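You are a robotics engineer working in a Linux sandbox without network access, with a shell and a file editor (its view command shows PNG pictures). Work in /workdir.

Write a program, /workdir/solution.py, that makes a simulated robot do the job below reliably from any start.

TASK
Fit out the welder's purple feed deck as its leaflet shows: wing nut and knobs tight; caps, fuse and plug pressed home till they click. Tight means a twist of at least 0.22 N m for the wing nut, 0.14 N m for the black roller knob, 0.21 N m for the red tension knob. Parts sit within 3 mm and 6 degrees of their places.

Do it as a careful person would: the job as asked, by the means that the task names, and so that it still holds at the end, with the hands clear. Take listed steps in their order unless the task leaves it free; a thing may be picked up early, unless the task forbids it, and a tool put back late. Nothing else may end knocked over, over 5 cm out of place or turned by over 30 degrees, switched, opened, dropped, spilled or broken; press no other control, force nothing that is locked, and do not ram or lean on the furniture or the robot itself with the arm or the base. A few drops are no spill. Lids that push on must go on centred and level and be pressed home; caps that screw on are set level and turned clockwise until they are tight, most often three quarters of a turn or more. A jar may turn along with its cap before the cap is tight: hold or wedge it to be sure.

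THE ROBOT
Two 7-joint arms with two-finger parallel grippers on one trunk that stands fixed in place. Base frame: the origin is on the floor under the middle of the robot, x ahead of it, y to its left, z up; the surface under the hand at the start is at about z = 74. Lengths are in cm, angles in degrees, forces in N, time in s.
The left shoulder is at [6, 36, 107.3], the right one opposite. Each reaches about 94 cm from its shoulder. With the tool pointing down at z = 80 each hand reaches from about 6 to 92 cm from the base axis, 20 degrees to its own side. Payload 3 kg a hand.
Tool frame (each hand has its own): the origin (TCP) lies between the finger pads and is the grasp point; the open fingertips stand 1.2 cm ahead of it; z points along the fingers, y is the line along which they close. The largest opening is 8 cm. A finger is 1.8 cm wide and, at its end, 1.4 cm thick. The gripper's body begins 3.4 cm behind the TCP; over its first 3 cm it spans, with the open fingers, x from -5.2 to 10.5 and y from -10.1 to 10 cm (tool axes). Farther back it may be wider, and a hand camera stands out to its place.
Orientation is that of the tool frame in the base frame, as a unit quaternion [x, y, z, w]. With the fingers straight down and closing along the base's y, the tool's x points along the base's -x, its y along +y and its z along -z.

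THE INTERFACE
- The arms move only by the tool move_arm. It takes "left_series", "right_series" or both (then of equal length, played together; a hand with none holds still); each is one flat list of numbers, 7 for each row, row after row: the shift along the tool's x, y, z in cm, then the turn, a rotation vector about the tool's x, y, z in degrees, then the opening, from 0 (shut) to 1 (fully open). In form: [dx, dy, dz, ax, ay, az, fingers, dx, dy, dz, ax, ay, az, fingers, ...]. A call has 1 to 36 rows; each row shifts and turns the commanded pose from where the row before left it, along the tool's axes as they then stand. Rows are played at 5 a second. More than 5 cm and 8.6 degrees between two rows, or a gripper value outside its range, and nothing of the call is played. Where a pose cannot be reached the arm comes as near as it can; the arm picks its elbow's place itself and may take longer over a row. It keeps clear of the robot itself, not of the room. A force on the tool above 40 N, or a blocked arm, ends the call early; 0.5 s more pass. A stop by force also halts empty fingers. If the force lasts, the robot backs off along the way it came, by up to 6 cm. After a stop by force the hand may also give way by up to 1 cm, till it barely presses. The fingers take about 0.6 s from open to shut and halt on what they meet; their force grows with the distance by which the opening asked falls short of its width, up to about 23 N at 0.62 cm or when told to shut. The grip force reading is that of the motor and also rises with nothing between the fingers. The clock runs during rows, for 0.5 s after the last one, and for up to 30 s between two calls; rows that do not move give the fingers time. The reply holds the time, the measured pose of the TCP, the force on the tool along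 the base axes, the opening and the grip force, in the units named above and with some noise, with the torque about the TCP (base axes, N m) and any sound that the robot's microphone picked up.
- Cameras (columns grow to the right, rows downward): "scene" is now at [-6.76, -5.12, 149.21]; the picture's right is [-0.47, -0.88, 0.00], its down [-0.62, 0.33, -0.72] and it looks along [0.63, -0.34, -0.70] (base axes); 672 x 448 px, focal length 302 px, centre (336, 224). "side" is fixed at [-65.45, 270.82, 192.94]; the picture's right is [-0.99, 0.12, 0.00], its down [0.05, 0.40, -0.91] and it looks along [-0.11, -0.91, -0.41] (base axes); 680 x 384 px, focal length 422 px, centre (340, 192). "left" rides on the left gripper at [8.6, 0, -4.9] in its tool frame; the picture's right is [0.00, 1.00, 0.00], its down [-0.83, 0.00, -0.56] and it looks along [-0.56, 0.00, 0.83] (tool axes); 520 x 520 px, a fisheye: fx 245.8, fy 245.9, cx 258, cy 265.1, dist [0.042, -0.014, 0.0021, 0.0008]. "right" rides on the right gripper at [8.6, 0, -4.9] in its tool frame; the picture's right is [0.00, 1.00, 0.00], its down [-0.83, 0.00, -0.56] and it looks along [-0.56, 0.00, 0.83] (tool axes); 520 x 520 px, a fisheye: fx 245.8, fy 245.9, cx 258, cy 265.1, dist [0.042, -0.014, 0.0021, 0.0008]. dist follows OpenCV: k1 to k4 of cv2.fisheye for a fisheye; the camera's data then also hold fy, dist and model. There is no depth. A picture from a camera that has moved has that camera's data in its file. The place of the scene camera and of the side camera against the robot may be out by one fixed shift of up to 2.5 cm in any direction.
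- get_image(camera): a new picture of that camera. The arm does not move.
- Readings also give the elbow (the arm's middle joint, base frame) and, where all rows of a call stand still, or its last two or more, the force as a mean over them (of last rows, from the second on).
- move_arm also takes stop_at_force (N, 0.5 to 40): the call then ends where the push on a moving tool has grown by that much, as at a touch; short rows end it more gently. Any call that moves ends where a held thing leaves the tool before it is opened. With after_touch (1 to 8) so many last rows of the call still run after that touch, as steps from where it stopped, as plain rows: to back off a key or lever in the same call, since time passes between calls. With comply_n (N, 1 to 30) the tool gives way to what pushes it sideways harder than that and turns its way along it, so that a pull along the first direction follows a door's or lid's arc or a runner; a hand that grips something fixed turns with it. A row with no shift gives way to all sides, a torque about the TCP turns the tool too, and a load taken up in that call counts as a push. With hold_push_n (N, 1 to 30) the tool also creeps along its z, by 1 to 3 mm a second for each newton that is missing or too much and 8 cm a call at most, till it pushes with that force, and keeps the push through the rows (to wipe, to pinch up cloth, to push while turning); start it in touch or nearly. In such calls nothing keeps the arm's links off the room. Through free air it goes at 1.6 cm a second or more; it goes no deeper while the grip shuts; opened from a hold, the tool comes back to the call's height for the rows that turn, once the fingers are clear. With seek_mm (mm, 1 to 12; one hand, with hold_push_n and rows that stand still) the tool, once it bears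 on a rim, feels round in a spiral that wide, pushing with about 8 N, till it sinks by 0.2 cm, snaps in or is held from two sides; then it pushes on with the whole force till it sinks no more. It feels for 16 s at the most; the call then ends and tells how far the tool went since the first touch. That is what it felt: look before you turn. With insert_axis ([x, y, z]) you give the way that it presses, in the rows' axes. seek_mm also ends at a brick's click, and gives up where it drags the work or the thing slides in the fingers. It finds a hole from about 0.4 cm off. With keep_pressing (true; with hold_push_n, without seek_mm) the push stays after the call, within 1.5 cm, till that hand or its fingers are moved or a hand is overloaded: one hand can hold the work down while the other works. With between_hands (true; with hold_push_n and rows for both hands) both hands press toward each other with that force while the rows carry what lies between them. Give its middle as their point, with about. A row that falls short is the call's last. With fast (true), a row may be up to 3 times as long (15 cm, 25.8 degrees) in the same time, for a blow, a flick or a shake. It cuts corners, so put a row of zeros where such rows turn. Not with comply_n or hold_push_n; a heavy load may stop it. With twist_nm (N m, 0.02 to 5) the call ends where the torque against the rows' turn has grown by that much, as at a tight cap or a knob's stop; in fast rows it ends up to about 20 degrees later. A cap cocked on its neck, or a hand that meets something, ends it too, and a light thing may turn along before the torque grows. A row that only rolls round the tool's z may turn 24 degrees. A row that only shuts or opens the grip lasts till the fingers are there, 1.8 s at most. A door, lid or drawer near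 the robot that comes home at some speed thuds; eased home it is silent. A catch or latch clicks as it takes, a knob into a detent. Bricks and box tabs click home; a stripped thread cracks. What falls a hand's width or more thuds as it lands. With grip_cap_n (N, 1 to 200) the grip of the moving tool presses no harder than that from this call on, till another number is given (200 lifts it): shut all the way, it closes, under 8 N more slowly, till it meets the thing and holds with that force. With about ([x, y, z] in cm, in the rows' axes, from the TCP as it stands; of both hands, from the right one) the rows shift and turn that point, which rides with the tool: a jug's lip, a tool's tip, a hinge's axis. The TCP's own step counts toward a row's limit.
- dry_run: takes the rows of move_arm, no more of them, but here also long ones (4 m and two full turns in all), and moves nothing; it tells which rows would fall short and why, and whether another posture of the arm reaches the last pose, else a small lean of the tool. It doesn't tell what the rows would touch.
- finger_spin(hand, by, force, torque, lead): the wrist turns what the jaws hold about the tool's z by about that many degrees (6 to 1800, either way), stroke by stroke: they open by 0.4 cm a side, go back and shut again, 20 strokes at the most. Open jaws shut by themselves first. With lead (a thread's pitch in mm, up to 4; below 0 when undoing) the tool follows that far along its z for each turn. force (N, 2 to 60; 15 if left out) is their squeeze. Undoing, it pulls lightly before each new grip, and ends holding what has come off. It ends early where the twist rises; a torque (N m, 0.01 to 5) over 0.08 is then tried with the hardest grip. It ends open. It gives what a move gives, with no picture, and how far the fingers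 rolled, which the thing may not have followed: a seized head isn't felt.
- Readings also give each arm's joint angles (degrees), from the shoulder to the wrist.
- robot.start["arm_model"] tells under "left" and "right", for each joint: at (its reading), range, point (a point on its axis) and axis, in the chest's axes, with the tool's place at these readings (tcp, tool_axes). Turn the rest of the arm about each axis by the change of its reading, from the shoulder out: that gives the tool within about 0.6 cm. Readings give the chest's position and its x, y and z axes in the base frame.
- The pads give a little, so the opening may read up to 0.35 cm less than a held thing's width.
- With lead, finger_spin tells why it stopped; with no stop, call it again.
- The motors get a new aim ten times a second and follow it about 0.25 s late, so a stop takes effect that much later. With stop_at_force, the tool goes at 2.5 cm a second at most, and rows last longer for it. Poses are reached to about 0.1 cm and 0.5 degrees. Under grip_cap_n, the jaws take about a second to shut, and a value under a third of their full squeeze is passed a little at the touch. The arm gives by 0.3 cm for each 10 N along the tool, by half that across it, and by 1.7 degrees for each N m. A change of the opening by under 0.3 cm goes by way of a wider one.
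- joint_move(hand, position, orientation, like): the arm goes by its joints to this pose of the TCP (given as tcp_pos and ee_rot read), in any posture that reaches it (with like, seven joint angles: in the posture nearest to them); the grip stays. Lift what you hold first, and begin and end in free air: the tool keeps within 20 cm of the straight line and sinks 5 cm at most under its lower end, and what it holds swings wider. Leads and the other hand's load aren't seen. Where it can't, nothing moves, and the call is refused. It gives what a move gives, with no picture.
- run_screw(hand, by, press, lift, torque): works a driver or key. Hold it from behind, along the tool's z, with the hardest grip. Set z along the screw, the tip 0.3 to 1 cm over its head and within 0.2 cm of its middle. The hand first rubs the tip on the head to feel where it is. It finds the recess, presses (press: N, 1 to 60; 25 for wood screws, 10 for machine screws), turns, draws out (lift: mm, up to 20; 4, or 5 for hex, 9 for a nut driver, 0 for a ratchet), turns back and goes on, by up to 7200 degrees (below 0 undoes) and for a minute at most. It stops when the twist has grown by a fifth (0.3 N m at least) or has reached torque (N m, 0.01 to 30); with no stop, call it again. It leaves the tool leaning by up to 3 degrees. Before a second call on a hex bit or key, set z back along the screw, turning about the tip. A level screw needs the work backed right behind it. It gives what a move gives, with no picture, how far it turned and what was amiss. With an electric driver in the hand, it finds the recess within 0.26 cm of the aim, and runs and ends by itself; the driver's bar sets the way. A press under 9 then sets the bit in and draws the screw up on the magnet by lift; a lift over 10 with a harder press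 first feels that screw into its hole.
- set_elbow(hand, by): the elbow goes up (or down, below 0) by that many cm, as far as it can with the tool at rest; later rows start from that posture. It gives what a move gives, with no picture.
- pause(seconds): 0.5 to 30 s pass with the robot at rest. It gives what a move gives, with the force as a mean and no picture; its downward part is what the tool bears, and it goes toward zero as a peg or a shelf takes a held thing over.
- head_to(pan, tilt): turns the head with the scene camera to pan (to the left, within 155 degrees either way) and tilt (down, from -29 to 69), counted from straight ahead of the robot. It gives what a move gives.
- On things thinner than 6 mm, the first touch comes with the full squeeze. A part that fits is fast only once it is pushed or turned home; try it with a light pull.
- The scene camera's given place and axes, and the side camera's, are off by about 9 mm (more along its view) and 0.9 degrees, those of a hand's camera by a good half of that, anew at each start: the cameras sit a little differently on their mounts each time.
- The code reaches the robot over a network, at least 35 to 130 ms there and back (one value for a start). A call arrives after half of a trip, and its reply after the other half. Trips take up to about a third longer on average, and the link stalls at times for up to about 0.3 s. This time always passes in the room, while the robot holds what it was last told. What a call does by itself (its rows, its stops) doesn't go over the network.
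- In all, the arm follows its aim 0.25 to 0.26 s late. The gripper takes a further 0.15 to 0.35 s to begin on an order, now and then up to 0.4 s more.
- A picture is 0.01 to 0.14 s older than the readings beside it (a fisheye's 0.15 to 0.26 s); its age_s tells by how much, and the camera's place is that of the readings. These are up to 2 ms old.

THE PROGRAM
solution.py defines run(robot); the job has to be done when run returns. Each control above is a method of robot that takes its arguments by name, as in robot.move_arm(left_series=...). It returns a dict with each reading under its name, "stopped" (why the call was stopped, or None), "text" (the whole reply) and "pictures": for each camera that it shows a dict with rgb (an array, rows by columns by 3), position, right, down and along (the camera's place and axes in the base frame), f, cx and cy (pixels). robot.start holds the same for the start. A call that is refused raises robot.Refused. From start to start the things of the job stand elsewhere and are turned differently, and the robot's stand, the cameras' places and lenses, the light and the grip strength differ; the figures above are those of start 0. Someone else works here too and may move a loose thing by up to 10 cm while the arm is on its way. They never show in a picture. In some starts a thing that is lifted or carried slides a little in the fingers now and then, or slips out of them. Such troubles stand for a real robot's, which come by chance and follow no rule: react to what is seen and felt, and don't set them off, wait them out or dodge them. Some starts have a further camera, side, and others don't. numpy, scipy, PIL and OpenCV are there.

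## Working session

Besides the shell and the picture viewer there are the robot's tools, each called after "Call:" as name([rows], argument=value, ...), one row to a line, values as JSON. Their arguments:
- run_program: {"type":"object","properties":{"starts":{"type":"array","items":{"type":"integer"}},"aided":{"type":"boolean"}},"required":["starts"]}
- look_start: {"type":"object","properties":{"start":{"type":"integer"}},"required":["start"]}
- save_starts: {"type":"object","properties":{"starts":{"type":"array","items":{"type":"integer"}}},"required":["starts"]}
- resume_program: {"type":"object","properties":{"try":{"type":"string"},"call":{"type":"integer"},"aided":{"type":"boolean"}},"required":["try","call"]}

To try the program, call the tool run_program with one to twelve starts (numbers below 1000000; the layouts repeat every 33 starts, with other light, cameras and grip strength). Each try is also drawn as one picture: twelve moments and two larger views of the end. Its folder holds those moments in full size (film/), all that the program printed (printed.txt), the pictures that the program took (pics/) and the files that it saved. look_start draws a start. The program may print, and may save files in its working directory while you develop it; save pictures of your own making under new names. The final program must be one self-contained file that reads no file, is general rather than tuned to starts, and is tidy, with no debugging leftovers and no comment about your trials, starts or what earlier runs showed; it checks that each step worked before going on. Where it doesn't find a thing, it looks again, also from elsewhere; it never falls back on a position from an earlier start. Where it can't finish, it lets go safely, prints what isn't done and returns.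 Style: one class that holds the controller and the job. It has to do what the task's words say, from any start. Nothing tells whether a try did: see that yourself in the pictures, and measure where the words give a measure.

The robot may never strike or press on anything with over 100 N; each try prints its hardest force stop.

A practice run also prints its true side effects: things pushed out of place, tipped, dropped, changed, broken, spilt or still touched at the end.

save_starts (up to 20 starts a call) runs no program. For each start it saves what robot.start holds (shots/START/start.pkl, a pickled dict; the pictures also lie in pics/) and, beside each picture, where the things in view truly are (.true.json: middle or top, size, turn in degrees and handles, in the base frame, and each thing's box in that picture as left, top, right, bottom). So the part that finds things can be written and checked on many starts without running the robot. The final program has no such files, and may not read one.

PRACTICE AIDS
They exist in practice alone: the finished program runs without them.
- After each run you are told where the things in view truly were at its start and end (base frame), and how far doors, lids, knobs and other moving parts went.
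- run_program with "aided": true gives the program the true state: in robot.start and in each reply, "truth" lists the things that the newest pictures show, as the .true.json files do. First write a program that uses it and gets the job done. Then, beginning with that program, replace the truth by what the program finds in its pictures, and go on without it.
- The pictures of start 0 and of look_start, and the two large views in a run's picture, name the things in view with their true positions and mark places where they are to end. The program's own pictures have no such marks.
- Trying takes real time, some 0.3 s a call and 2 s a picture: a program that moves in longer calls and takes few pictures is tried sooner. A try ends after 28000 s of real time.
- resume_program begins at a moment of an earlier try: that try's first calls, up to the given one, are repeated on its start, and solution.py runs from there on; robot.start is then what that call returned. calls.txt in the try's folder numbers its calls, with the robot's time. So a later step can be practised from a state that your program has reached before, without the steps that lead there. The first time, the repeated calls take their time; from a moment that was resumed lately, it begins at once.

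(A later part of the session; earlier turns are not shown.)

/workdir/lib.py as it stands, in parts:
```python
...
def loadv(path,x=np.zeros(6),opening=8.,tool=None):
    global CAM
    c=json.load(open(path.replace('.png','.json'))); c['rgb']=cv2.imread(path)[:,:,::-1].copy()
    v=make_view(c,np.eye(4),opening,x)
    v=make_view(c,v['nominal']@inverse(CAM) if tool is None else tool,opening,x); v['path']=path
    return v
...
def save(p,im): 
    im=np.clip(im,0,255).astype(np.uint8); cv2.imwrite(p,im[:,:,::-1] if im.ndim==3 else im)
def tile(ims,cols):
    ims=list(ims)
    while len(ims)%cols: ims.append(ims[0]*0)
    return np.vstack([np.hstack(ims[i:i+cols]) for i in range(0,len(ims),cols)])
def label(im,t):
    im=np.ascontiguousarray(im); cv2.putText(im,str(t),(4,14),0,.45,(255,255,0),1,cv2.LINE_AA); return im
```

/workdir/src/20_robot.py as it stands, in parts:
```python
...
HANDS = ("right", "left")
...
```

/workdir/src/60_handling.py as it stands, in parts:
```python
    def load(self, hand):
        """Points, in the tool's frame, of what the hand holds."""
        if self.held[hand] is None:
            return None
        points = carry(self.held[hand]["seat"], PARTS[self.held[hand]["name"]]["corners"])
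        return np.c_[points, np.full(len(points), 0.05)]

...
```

Call:
run_program(starts=[2,31], aided=true)

```text
start 2: the program ran to its end; ended at 93 s after 53 calls; force stops 0; side effects: none; picture: runs/011_start2/film.png
truly, at the start (base frame, cm): brake washer middle [68.2, 8.5, 75.5], turned -90.0 degrees; blue wire spool middle [74.3, 4.5, 79.5], turned -90.0 degrees; spool washer middle [67.9, 2.3, 75.5], turned -86.0 degrees; spool collar middle [89.2, -14.0, 74.7], turned 138.0 degrees; drive roller middle [88.8, -40.0, 74.6], turned 89.0 degrees; inlet guide middle [76.2, -38.2, 75.6], turned 178.0 degrees; outlet guide middle [72.7, -50.9, 75.6], turned 34.0 degrees; pressure arm middle [62.0, -51.0, 75.3], turned 109.0 degrees; idler bearing middle [84.6, -44.5, 74.4], turned 176.0 degrees; wing nut middle [53.2, -19.0, 75.2], turned -101.0 degrees; black roller knob middle [89.9, -29.1, 74.9], turned -57.0 degrees; yellow bearing cap middle [53.7, -27.2, 74.6], turned -174.0 degrees; green pivot cap middle [69.5, -44.5, 74.6], turned 120.0 degrees; red tension knob middle [78.1, -42.3, 75.3], turned -115.0 degrees; orange fuse middle [82.9, -48.9, 75.3], turned -79.0 degrees; polarity plug middle [61.4, -18.5, 75.8], turned -121.0 degrees
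truly, at the end (base frame, cm): brake washer middle [68.2, 8.5, 75.5], turned -90.0 degrees; blue wire spool middle [74.3, 4.5, 79.5], turned -90.0 degrees; spool washer middle [67.9, 2.3, 75.5], turned -86.0 degrees; spool collar middle [89.2, -14.0, 74.7], turned 138.0 degrees; drive roller middle [88.8, -40.0, 74.6], turned 89.0 degrees; inlet guide middle [76.2, -38.2, 75.6], turned 178.0 degrees; outlet guide middle [72.7, -50.9, 75.6], turned 34.0 degrees; pressure arm middle [62.0, -51.0, 75.3], turned 109.0 degrees; idler bearing middle [84.6, -44.5, 74.4], turned 176.0 degrees; wing nut middle [53.2, -19.0, 75.2], turned -101.0 degrees; black roller knob middle [89.9, -29.1, 74.9], turned -57.0 degrees; yellow bearing cap middle [53.7, -27.2, 74.6], turned -174.0 degrees; green pivot cap middle [69.5, -44.5, 74.6], turned 120.0 degrees; red tension knob middle [78.1, -42.3, 75.3], turned -115.0 degrees; orange fuse middle [82.9, -48.9, 75.3], turned -79.0 degrees; polarity plug middle [61.4, -18.5, 75.8], turned -121.0 degrees

start 31: the program ran to its end; ended at 79 s after 50 calls; force stops 0; side effects: none; picture: runs/011_start31/film.png
truly, at the start (base frame, cm): brake washer middle [58.2, 8.5, 75.5], turned -90.0 degrees; blue wire spool middle [64.3, 4.5, 79.5], turned -90.0 degrees; spool washer middle [58.2, 1.0, 75.5], turned -90.0 degrees; spool collar middle [50.9, -22.4, 74.7], turned 66.0 degrees; drive roller middle [72.0, -40.9, 74.6], turned -157.0 degrees; inlet guide middle [42.6, -25.1, 75.6], turned -161.0 degrees; outlet guide middle [81.0, -48.3, 75.6], turned 176.0 degrees; pressure arm middle [58.8, -46.7, 75.3], turned 145.0 degrees; idler bearing middle [48.9, -58.3, 74.4], turned 12.0 degrees; wing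 nut middle [44.6, -14.7, 75.2], turned -91.0 degrees; black roller knob middle [78.1, -40.9, 74.9], turned 124.0 degrees; yellow bearing cap middle [50.7, -17.9, 74.6], turned -88.0 degrees; green pivot cap middle [77.6, -52.8, 74.6], turned 173.0 degrees; red tension knob middle [48.4, -49.9, 75.3], turned 121.0 degrees; orange fuse middle [66.5, -56.1, 75.3], turned -40.0 degrees; polarity plug middle [43.2, -42.4, 75.8], turned -39.0 degrees
truly, at the end (base frame, cm): brake washer middle [58.2, 8.5, 75.5], turned -90.0 degrees; blue wire spool middle [64.3, 4.5, 79.5], turned -90.0 degrees; spool washer middle [58.2, 1.0, 75.5], turned -90.0 degrees; spool collar middle [50.9, -22.4, 74.7], turned 66.0 degrees; drive roller middle [72.0, -40.9, 74.6], turned -157.0 degrees; inlet guide middle [42.6, -25.1, 75.6], turned -161.0 degrees; outlet guide middle [81.0, -48.3, 75.6], turned 176.0 degrees; pressure arm middle [58.8, -46.7, 75.3], turned 145.0 degrees; idler bearing middle [48.9, -58.3, 74.4], turned 12.0 degrees; wing nut middle [44.6, -14.7, 75.2], turned -91.0 degrees; black roller knob middle [78.1, -40.9, 74.9], turned 124.0 degrees; yellow bearing cap middle [50.7, -17.9, 74.6], turned -88.0 degrees; green pivot cap middle [77.6, -52.8, 74.6], turned 173.0 degrees; red tension knob middle [48.4, -49.9, 75.3], turned 121.0 degrees; orange fuse middle [66.5, -56.1, 75.3], turned -40.0 degrees; polarity plug middle [43.2, -42.4, 75.8], turned -39.0 degrees
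```

```bash
cd /workdir && cat runs/011_start2/log.txt; cat >> lib.py <<'EOF'
def run_log(run):
    """views of a dev run, with the final calibration"""
    d=glob.glob(f'/workdir/runs/{run}')[0]; L=pickle.load(open(d+'/log.pkl','rb')); V=[]
    files={h:sorted(glob.glob(f'{d}/pics/*_{h}.png')) for h in HANDS}; pos={f:np.array(json.load(open(f[:-3]+'json'))['position']) for h in HANDS for f in files[h]}
    for s in L['shots']:
        f=next(f for f in files[s['hand']] if np.linalg.norm(pos[f]-s['nominal'][:3,3])<.02); files[s['hand']]=files[s['hand']][files[s['hand']].index(f)+1:]
        v=loadv(f,L['mount'][s['hand']],s['opening'],s['tool']); v.update(hand=s['hand'],balance=L['balance'][s['hand']],time=s['time'],held=s['held'],opening=s['opening']); V.append(v)
    return V,L
EOF
python3 -c "
from lib import *
V,L=run_log('011_start2'); save('v/a.png',tile([label(cv2.resize(v['rgb'][::-1,::-1][70:],(390,338),interpolation=cv2.INTER_AREA),i) for i,v in enumerate(V) if i>1],4))"
```

```text
0.0 picture 0 right [ 42.56 -33.35 102.41] yaw 0.00 tip 0.00
0.0 picture 1 left [ 55.96   1.99 101.76] yaw 0.00 tip 0.00
0.0 deck 0.74 0.78
0.0 leaflet [19.99 -2.05] -2.15 0.78 edge 18.20
0.0 leaflet [24.19 71.94] 1.85 0.56 edge 18.20
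0.0 mount right [-0.01  0.33 -0.41  0.48  0.17  0.15] [ 75.21 -20.96  74.  ] -0.21 0.78
7.7 picture 2 right [ 75.91 -21.05  96.74] yaw 0.12 tip 11.93
7.7 mount right [-0.04  0.22 -0.55  0.56  0.33 -0.34] [ 74.9  -20.72  74.  ] 0.06 0.82
12.0 picture 3 right [ 74.78 -25.24  93.17] yaw 70.01 tip 24.18
12.0 mount right [-0.33  0.08 -0.68  0.62  0.41 -0.25] [ 74.68 -20.97  73.99] 0.00 0.83
18.8 picture 4 right [ 74.49 -24.45  93.2 ] yaw -70.01 tip 23.87
18.8 mount right [-0.32  0.08 -0.71  0.61  0.38 -0.28] [ 74.67 -20.98  74.02] -0.02 0.83
23.1 picture 5 right [ 79.52 -26.95  88.42] yaw -0.23 tip 0.26
23.1 mount right [-0.32  0.07 -0.71  0.6   0.38 -0.29] [ 74.67 -20.98  74.01] -0.00 0.84
25.9 picture 6 right [ 61.37 -21.04  91.05] yaw -0.12 tip 12.05
28.7 picture 7 right [ 61.13 -42.09  91.08] yaw 29.94 tip 12.11
31.5 picture 8 right [ 80.67 -41.48  90.9 ] yaw 59.99 tip 11.94
36.3 picture 9 right [ 88.25 -42.48  88.99] yaw 149.91 tip 23.77
39.2 picture 10 right [ 85.86 -23.39  91.03] yaw 119.91 tip 12.09
49.9 picture 11 right [ 85.88 -20.6   90.93] yaw -120.17 tip 12.18
49.9 mount left [ 0.92  0.02 -0.15 -0.48  0.34  0.19] [ 74.67 -20.98  74.  ] -0.00 0.77
69.7 picture 12 left [ 70.05 -13.38  99.72] yaw -29.72 tip 23.87
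69.7 mount left [ 0.73  0.07 -0.22 -0.4   0.54  0.15] [ 74.67 -20.98  74.  ] -0.00 0.77
73.0 picture 13 left [ 74.   -13.39  94.92] yaw -69.75 tip 24.22
73.0 mount left [ 0.69  0.11 -0.2  -0.38  0.59  0.19] [ 74.67 -20.98  74.  ] -0.00 0.75
78.3 picture 14 left [ 70.03 -16.65  94.19] yaw 20.09 tip 35.78
78.3 mount left [ 0.69 -0.16 -0.31 -0.89  0.64  0.29] [ 74.67 -20.98  74.  ] -0.00 0.65
81.9 picture 15 left [62.16  2.87 90.85] yaw -0.12 tip 11.93
84.5 picture 16 left [77.12  9.7  90.95] yaw 29.94 tip 12.22
93.1 picture 17 left [82.93  8.74 90.84] yaw 149.94 tip 12.06
93.1 leaflet [21.53 -0.99] -3.63 0.74 edge 18.20
93.1 leaflet [24.65 73.91] 0.13 0.66 edge 18.20
93.1 end
```

View /workdir/v/a.png

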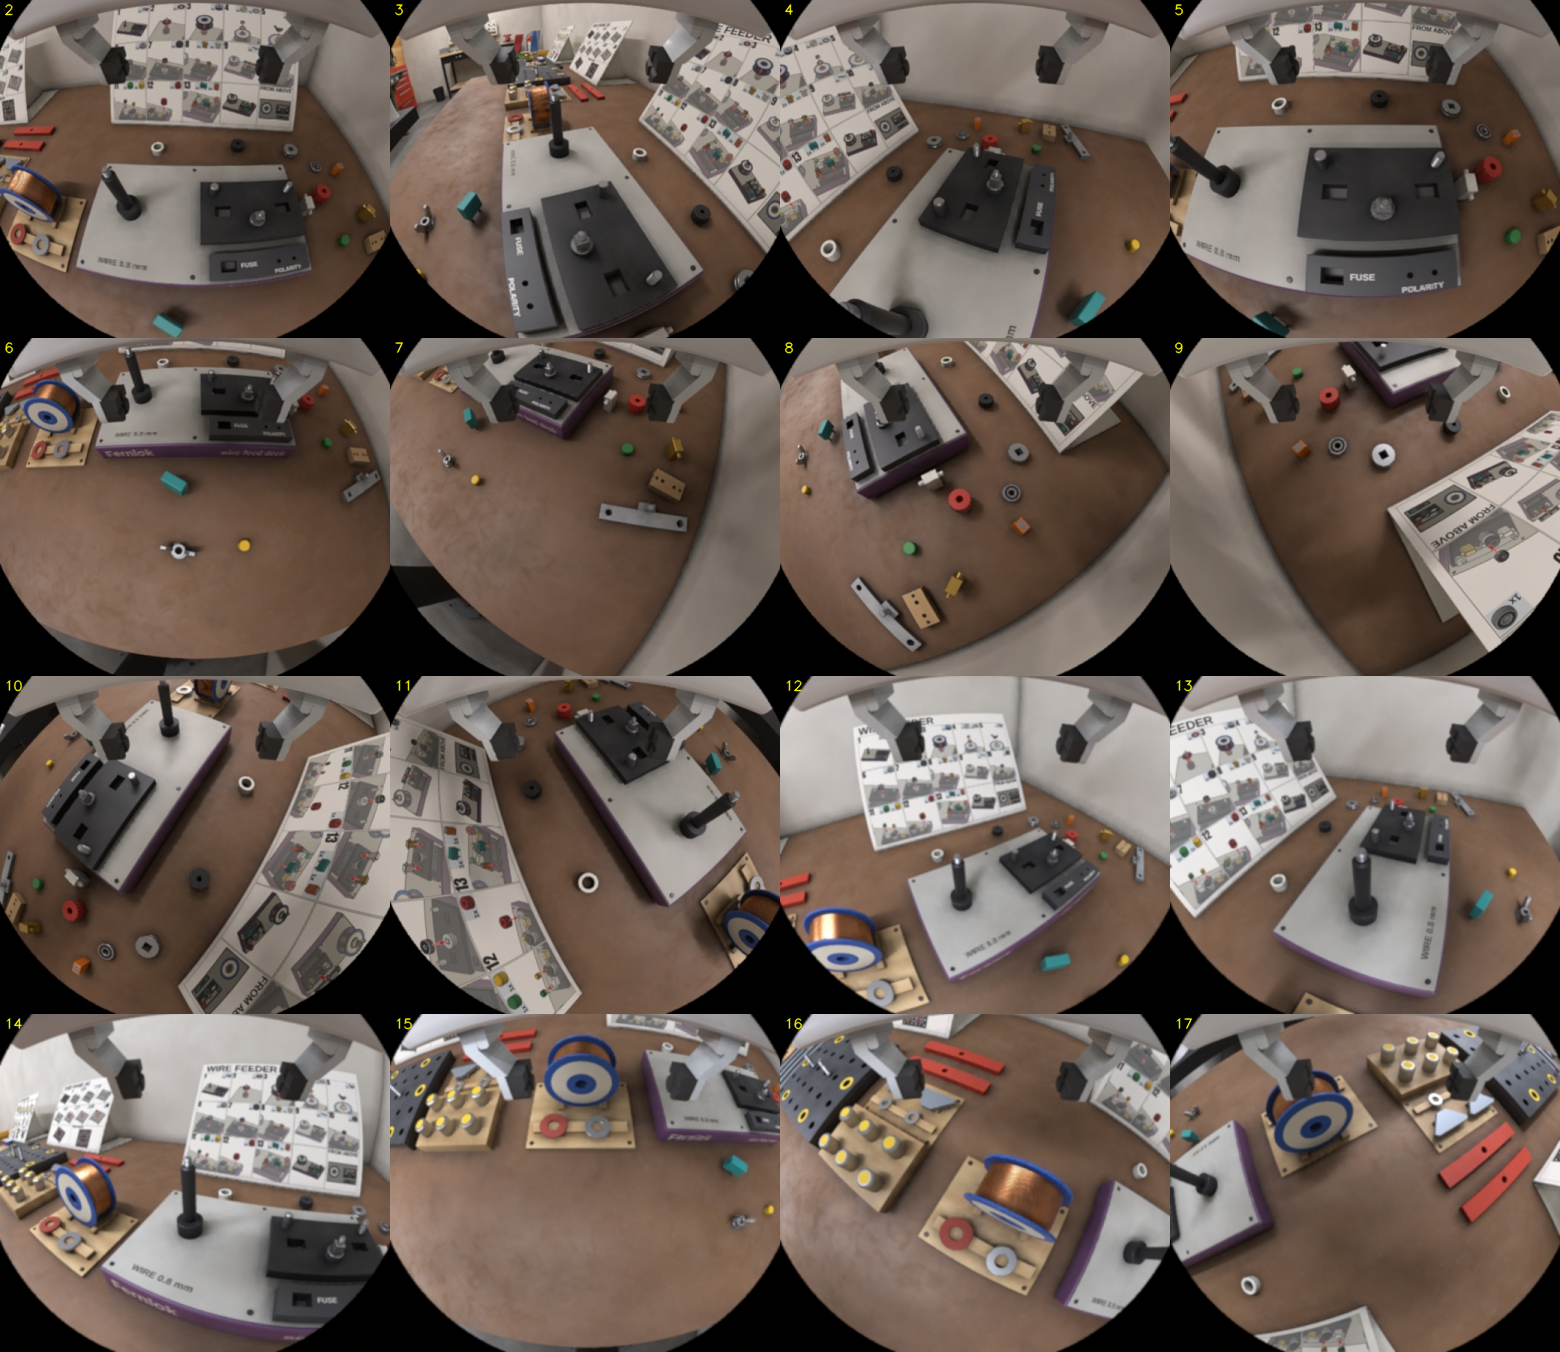

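```bash
cd /workdir; ls; ls src exp; wc -l src/*; cat build.sh; cat src/10_geometry.py src/20_robot.py
```

```text
__pycache__
ba.py
base0.py
build.sh
deck.pkl
dev.py
exp
exp_head.py
geo.py
kin0.py
lib.py
mont.py
pics
runs
runs_006_start1.npy
shots
shp.py
solution.py
src
start0
t1.py
t10.py
t11.py
t12.py
t13.py
t14.py
t2.py
t3.py
t4.py
t5.py
t6.py
t7.py
t8.py
t9.py
tab.py
v
exp:
closeups.py
dev.py
survey.py
world.py

src:
10_geometry.py
20_robot.py
30_shapes.py
40_vision.py
49_class.py
50_motion.py
55_looking.py
60_handling.py
  221 src/10_geometry.py
  154 src/20_robot.py
   93 src/30_shapes.py
  201 src/40_vision.py
   26 src/49_class.py
  218 src/50_motion.py
  120 src/55_looking.py
   82 src/60_handling.py
 1115 total
#!/bin/bash
# usage: build.sh [extra files...]
cd /workdir; cat src/[1-8]*.py "$@" > solution.py; python3 -m py_compile solution.py
import itertools

import cv2
import numpy as np
from scipy import ndimage
from scipy.optimize import linear_sum_assignment
from scipy.spatial.transform import Rotation

# Lengths are in cm, angles in degrees, forces in N. A pose is a 4 x 4 matrix.

UP = np.array([0.0, 0.0, 1.0])


def unit(v):
    v = np.asarray(v, float)
    return v / np.maximum(np.linalg.norm(v, axis=-1, keepdims=True), 1e-12)


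def shift(x=0.0, y=0.0, z=0.0):
    pose = np.eye(4)
    pose[:3, 3] = x, y, z
    return pose


def turn(x=0.0, y=0.0, z=0.0):
    """Pose that turns by a rotation vector."""
    pose = np.eye(4)
    pose[:3, :3] = cv2.Rodrigues(np.radians([float(x), float(y), float(z)]))[0]
    return pose


def nudge(six):
    return shift(*six[:3]) @ turn(*six[3:])


def inverse(pose):
    out = np.eye(4)
    out[:3, :3] = pose[:3, :3].T
    out[:3, 3] = -pose[:3, :3].T @ pose[:3, 3]
    return out


def carry(pose, points):
    return np.asarray(points, float) @ pose[:3, :3].T + pose[:3, 3]


def rotation_vector(pose):
    return Rotation.from_matrix(pose[:3, :3]).as_rotvec(degrees=True)


def blend(a, b, share):
    """Pose on the straight way from a to b."""
    pose = a @ turn(*(share * rotation_vector(inverse(a) @ b)))
    pose[:3, 3] += share * (b[:3, 3] - a[:3, 3])
    return pose


def gap(a, b):
    """Distance and angle between two poses."""
    return np.linalg.norm(a[:3, 3] - b[:3, 3]), np.linalg.norm(rotation_vector(inverse(a) @ b))


def yaw_of(pose):
    return np.degrees(np.arctan2(pose[1, 0], pose[0, 0]))


def tilt_of(pose):
    return np.degrees(np.arccos(np.clip(pose[2, 2], -1, 1)))


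def wrap(angle, period=360.0):
    return (angle + period / 2) % period - period / 2


# ---- Fisheye camera. A view holds a picture, its lens and the camera's pose. ----

def lens_factor(lens, theta):
    k, square = lens["dist"], theta * theta
    return 1 + square * (k[0] + square * (k[1] + square * (k[2] + square * k[3])))


def project(lens, camera, points):
    q = carry(inverse(camera), points)
    radius = np.maximum(np.hypot(q[..., 0], q[..., 1]), 1e-9)
    theta = np.arctan2(radius, q[..., 2])
    scale = theta * lens_factor(lens, np.minimum(theta, 1.6)) / radius
    return q[..., :2] * scale[..., None] * lens["focal"] + lens["centre"]


def rays(lens, camera, pixels):
    flat = (np.asarray(pixels, float) - lens["centre"]) / lens["focal"]
    radius = np.maximum(np.linalg.norm(flat, axis=-1), 1e-9)
    theta = radius
    for _ in range(6):
        theta = radius / lens_factor(lens, theta)
    local = np.concatenate([flat * (np.sin(theta) / radius)[..., None], np.cos(theta)[..., None]], -1)
    return local @ camera[:3, :3].T


def sample(image, pixels):
    """Interpolated values of an image at an array of pixel places."""
    flat = np.asarray(pixels, np.float32).reshape(-1, 2)
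    padded = np.zeros((len(flat) // 256 + 1, 256, 2), np.float32)
    padded.reshape(-1, 2)[:len(flat)] = flat
    values = cv2.remap(image, padded, None, cv2.INTER_LINEAR)
    return values.reshape(-1, *image.shape[2:])[:len(flat)].reshape(*np.shape(pixels)[:-1], *image.shape[2:])


# ---- Shapes. A thing is a list of solids: convex outlines drawn up along their own z. ----

def circle(radius, x=0.0, y=0.0):
    angles = np.arange(24) * np.pi / 12
    return np.c_[x + radius * np.cos(angles), y + radius * np.sin(angles)]


def rectangle(length, width, x=0.0, y=0.0):
    return np.array([[1, 1], [-1, 1], [-1, -1], [1, -1]]) * [length / 2, width / 2] + [x, y]


def is_round(outline):
    return len(outline) == 24


def side_planes(outline):
    along = unit(np.roll(outline, -1, 0) - outline)
    normals = np.c_[along[:, 1], -along[:, 0], np.zeros(len(outline))]
    return normals, (normals[:, :2] * outline).sum(1)


def line_samples(a, b, spacing):
    a, b = np.asarray(a, float), np.asarray(b, float)
    count = max(1, int(np.linalg.norm(b - a) / spacing))
    shares = (np.arange(count)[:, None] + 0.75) / (count + 0.5)
    return np.c_[a + shares * (b - a), np.tile(unit(b - a), (count, 1))]


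def loop_samples(outline, z, spacing):
    if is_round(outline):
        centre = outline.mean(0)
        radius = np.linalg.norm(outline[0] - centre)
        angles = np.linspace(0, 2 * np.pi, max(12, int(2 * np.pi * radius / spacing)), endpoint=False)
        cos, sin = np.cos(angles), np.sin(angles)
        return np.c_[centre[0] + radius * cos, centre[1] + radius * sin, 0 * cos + z, -sin, cos, 0 * cos]
    return np.vstack([line_samples([*a, z], [*b, z], spacing) for a, b in zip(outline, np.roll(outline, -1, 0))])


def solid(outline, low, high, holes=(), frame=np.eye(4), drawn="top foot sides", spacing=0.15):
    """A prism with through holes; drawn names the edges that a picture shows."""
    outline = np.asarray(outline, float)
    edges = [np.zeros((0, 6))]
    if "top" in drawn:
        edges += [loop_samples(loop, high, spacing) for loop in (outline, *holes)]
    if "foot" in drawn:
        edges.append(loop_samples(outline, low, spacing))
    if "sides" in drawn and not is_round(outline):
        edges += [line_samples([*corner, low], [*corner, high], spacing) for corner in outline]
    edges = np.vstack(edges)
    normals, offsets = side_planes(outline)
    corners = np.vstack([np.c_[outline, np.full(len(outline), z)] for z in (low, high)])
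    return {"outline": outline, "low": low, "high": high, "frame": frame, "back": inverse(frame), "spacing": spacing,
            "planes": (np.vstack([normals, UP, -UP]), np.r_[offsets, high, -low]),
            "holes": [side_planes(hole) for hole in holes], "corners": carry(frame, corners),
            "flanks": "sides" in drawn and is_round(outline),
            "edges": np.c_[carry(frame, edges[:, :3]), edges[:, 3:] @ frame[:3, :3].T]}


def crossing(planes, eye, directions, margin):
    """Where rays from the eye enter and leave a convex region, in lengths of their directions."""
    normals, offsets = planes
    rate = directions @ normals.T
    reach = (offsets + margin - normals @ eye) / np.where(np.abs(rate) < 1e-9, 1e-9, rate)
    return np.where(rate <= -1e-9, reach, -np.inf).max(1), np.where(rate > -1e-9, reach, np.inf).min(1)


def hidden(solids, pose, eye, points, margin=-0.015):
    """Which points the thing at this pose hides from the eye."""
    result = np.zeros(len(points), bool)
    back = inverse(pose)
    for piece in solids:
        local = piece["back"] @ back
        origin = carry(local, eye)
        directions = carry(local, points) - origin
        enter, leave = crossing(piece["planes"], origin, directions, margin)
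        enter, leave = np.maximum(enter, 0), np.minimum(leave, 1)
        blocked = enter < leave
        for hole in piece["holes"]:
            hole_in, hole_out = crossing(hole, origin, directions, -margin)
            blocked &= ~((hole_in <= enter) & (hole_out >= leave))
        result |= blocked
    return result


def visible_edges(solids, pose, eye):
    """Points and tangents, in the thing's own frame, of the edges that the eye sees."""
    local_eye = carry(inverse(pose), eye)
    edges = [piece["edges"] for piece in solids]
    for piece in solids:
        if piece["flanks"]:
            centre = piece["outline"].mean(0)
            radius = np.linalg.norm(piece["outline"][0] - centre)
            toward = carry(piece["back"], local_eye)[:2] - centre
            if np.linalg.norm(toward) > 1.05 * radius:
                spread = np.arccos(radius / np.linalg.norm(toward))
                for angle in np.arctan2(toward[1], toward[0]) + np.array([spread, -spread]):
                    foot = centre + radius * np.array([np.cos(angle), np.sin(angle)])
                    ends = carry(piece["frame"], [[*foot, piece["low"]], [*foot, piece["high"]]])
                    edges.append(line_samples(*ends, piece["spacing"]))
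    edges = np.vstack(edges)
    return edges[~hidden(solids, np.eye(4), local_eye, edges[:, :3])]


def clearance(solids, pose, points):
    """Distance of each point from the thing; negative inside it, a little short near corners."""
    back = inverse(pose)
    nearest = np.full(len(points), np.inf)
    for piece in solids:
        normals, offsets = piece["planes"]
        out = carry(piece["back"] @ back, points) @ normals.T - offsets
        side, ends = out[:, :-2].max(1), out[:, -2:].max(1)
        nearest = np.minimum(nearest, np.where((side > 0) & (ends > 0), np.hypot(side, ends), np.maximum(side, ends)))
    return nearest


# ---- The robot's body, as points that each keep a distance from other things. ----

HANDS = ("right", "left")
SIDE = {"left": 1.0, "right": -1.0}
OTHER = {"left": "right", "right": "left"}
PARKING = {"left": [(35, 42, 108), (42, 36, 108)], "right": [(35, -37, 112), (40, -30, 112)]}
FINGERS_DOWN = np.diag([-1.0, 1.0, -1.0, 1.0])
FULL_OPENING = 8.0
FINGERTIP = 1.2
CAMERA = np.array([8.6, 0.0, -4.9])
HOVER = 4.0
LIFT = 3.0
LEANS = (0, *(sign * lean for lean in (12, 22, 32, 42, 52) for sign in (-1, 1)))


def tool_pose(position, yaw=0.0, lean=0.0):
    """Tool looking along the yaw, fingers down; a lean swings the fingertips forward."""
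    return shift(*position) @ turn(z=yaw) @ turn(y=-lean) @ FINGERS_DOWN


def facing(point, seen_at, yaw=0.0, lean=0.0):
    """Tool pose in which the point has the tool coordinates seen_at."""
    return tool_pose(point, yaw, lean) @ shift(*-np.asarray(seen_at, float))


def split_turn(pose):
    """A tool's orientation as a tip about a level axis after a yaw."""
    down = -pose[:3, 2]
    axis = np.cross(UP, down)
    tip = unit(axis) * np.degrees(np.arctan2(np.linalg.norm(axis), down[2]))
    return tip, yaw_of(turn(*-tip) @ pose @ FINGERS_DOWN)


def grid(xs, ys, zs, keep):
    return np.array([[x, y, z, keep] for x in xs for y in ys for z in zs], float)


def finger_points():
    """One finger; y counts outward from the face of its pad."""
    rings = []
    for z in np.r_[1.2, 0.8, 0.35, -0.1, -0.5, -1.05, -1.6, -2.2, -2.8]:
        slant = np.clip((-0.5 - z) / 1.7, 0, 1)
        ring = grid(np.linspace(-1, 1, 5) * (0.9 + 0.15 * slant),
                    np.linspace(0.9 * slant, 1.4 + 1.2 * slant, 4), [z], 0.05 + 0.1 * slant)
        rim = np.ones((5, 4), bool)
        rim[1:-1, 1:-1] = z == 1.2
        rings.append(ring[rim.ravel()])
    return np.vstack(rings)


FINGER = finger_points()
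PALM = np.vstack([
    grid([-1.9, -0.65, 0.65, 1.9], np.linspace(-9.5, 9.5, 19), [-3.5], 0.35),
    grid([-1.9, 1.9], np.linspace(-9.8, 9.8, 13), [-4.6, -6.5, -9.0], 0.65),
    grid([-5.1, -4.0, -2.9], [-1.7, 0.0, 1.7], [-3.7, -5.4, -7.2], 0.35),
    grid([9.2], [-1.2, 0.0, 1.2], [-4.0], 0.4),
    grid([7.3], [-1.2, 0.0, 1.2], [-5.3], 0.4),
    grid([10.6], [-1.2, 0.0, 1.2], [-6.0], 0.5),
    grid([5.0, 8.8], [0.0], [-7.5], 1.4),
    grid([0.0], [0.0], [-12.5, -16.0, -20.0, -23.5], 5.4),
    grid([0.0], [-7.5, 7.5], [-12.0], 3.0)])

# Balls round the links: the joint that moves it last, the joint it lies at, its offset with the arm
# stretched upright (forward, toward the other arm, up), and its radius.
ARM_BALLS = (
    (1, 1, (0, 0, 12), 7.5), (2, 2, (0, 0, -10), 7.5), (2, 2, (2, 0, -2), 7.5),
    (2, 3, (0, 6, 0), 7.2), (3, 3, (0, -6, 0), 7.2), (3, 3, (-8, 0, 9), 7.2), (4, 4, (0, 0, -22), 6.8),
    (4, 4, (0, 6, -14), 5.5), (4, 4, (0, 8, -7), 5.2), (4, 4, (0, 8, 0), 6.0), (5, 5, (0, 0, 0), 6.6))

HAND_BALLS = np.vstack([grid([0.0], [-7.0, 0.0, 7.0], [-6.0, -18.0], 7.0), [[9.0, 0.0, -6.0, 4.0], [0.0, 0.0, 0.0, 8.0]]])

GRIPPER_SOLIDS = [solid(rectangle(4.6, 21.0), -10.0, -3.2, drawn="")]
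FINGER_SOLIDS = [solid(rectangle(1.9, 1.55, y=0.68), -0.55, 1.25, drawn=""),
                 solid([[-0.5, 0.4], [-0.5, 1.5], [-2.2, 2.75], [-3.4, 2.75], [-3.4, 0.7], [-2.1, 0.7]],
                       -1.1, 1.1, frame=turn(y=-90), drawn="")]


def placed(pose, points):
    return np.c_[carry(pose, points[:, :3]), points[:, 3]]


def hand_points(opening):
    finger = FINGER + [0, opening / 2, 0, 0]
    return np.vstack([finger, finger * [1, -1, 1, 1], PALM])


def read_chain(model, chest, side):
    """An arm's joints with all readings at zero, in the base frame."""
    chain = {"axes": unit(np.array(model["axis"]) @ chest[:3, :3].T), "points": carry(chest, model["point"]),
             "range": np.array(model["range"], float), "tool": chest @ shift(*model["tcp"])}
    chain["tool"][:3, :3] = Rotation.from_matrix(chest[:3, :3] @ np.array(model["tool_axes"]).T).as_matrix()
    _, chain["points"], chain["axes"], chain["tool"] = forward(chain, -np.array(model["at"]))
    chain["links"] = np.array([ball[0] for ball in ARM_BALLS])
    chain["balls"] = np.array([[*(chain["points"][at] + np.multiply(offset, [1, -side, 1])), 1.0]
                               for _, at, offset, _ in ARM_BALLS])
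    return chain


def forward(chain, joints):
    """The links' displacements, the joints' points and axes, and the tool's pose."""
    steps = np.tile(np.eye(4), (7, 1, 1))
    steps[:, :3, :3] = Rotation.from_rotvec(chain["axes"] * np.radians(joints)[:, None]).as_matrix()
    steps[:, :3, 3] = chain["points"] - np.einsum("nij,nj->ni", steps[:, :3, :3], chain["points"])
    for index in range(1, 7):
        steps[index] = steps[index - 1] @ steps[index]
    points = np.einsum("nij,nj->ni", steps[:, :3, :3], chain["points"]) + steps[:, :3, 3]
    return steps, points, np.einsum("nij,nj->ni", steps[:, :3, :3], chain["axes"]), steps[6] @ chain["tool"]


def bearing_of(chain, pose):
    """Direction in which the wrist lies from the shoulder when the tool has this pose."""
    reach = pose[:3, 3] - 20 * pose[:3, 2] - chain["points"][0]
    return np.degrees(np.arctan2(reach[1], reach[0]))


def arm_points(chain, joints):
    centres = np.einsum("nij,nj->ni", forward(chain, joints)[0][chain["links"]], chain["balls"])
    return np.c_[centres[:, :3], [ball[3] for ball in ARM_BALLS]]


def solve_joints(chain, joints, goal, swivel=None, rounds=8):
    """Joint angles for a tool pose, by the least change or with the elbow swung left by swivel; or None."""
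    joints = np.array(joints, float)
    for _ in range(rounds):
        _, points, axes, tool = forward(chain, joints)
        error = np.r_[(goal[:3, 3] - tool[:3, 3]) / 50, cv2.Rodrigues(goal[:3, :3] @ tool[:3, :3].T)[0].ravel()]
        jacobian = np.vstack([np.cross(axes, tool[:3, 3] - points).T / 50, axes.T])
        if swivel is not None:
            line, upper = points[4] - points[0], points[3] - points[0]
            share = upper @ line / (line @ line)
            left = unit(np.cross(UP, line))
            elbow_rate = np.cross(axes, points[3] - points) @ left * (np.arange(7) < 3)
            wrist_rate = np.cross(axes, points[4] - points) @ left * (np.arange(7) < 4)
            wanted = np.linalg.norm(upper - share * line) * np.sin(np.radians(swivel))
            error = np.r_[error, (wanted - upper @ left) / 400]
            jacobian = np.vstack([jacobian, (elbow_rate - share * wrist_rate) / 400])
        if np.abs(error).max() < 5e-4:
            low, high = chain["range"].T
            return joints if ((joints > low + 4) & (joints < high - 4)).all() and joints[3] > 30 else None
        step = np.degrees(jacobian.T @ np.linalg.solve(jacobian @ jacobian.T + 1e-5 * np.eye(len(error)), error))
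        joints += step * min(1.0, 25 / np.abs(step).max())
        joints[3] = max(joints[3], 28.0)
    return None


def way_poses(start, goal, laps=0, step=4.0, angle=7.5):
    """Poses from start (left out) to goal; laps adds whole turns to the change of yaw."""
    (tip_a, yaw_a), (tip_b, yaw_b) = split_turn(start), split_turn(goal)
    swing = wrap(yaw_b - yaw_a) + 360 * laps
    count = int(max(gap(start, goal)[0] / step, (abs(swing) + np.linalg.norm(tip_b - tip_a)) / angle)) + 1
    return [shift(*(start[:3, 3] + share * (goal[:3, 3] - start[:3, 3]))) @ turn(*(tip_a + share * (tip_b - tip_a)))
            @ turn(z=yaw_a + share * swing) @ FINGERS_DOWN for share in np.arange(1, count + 1) / count]
```

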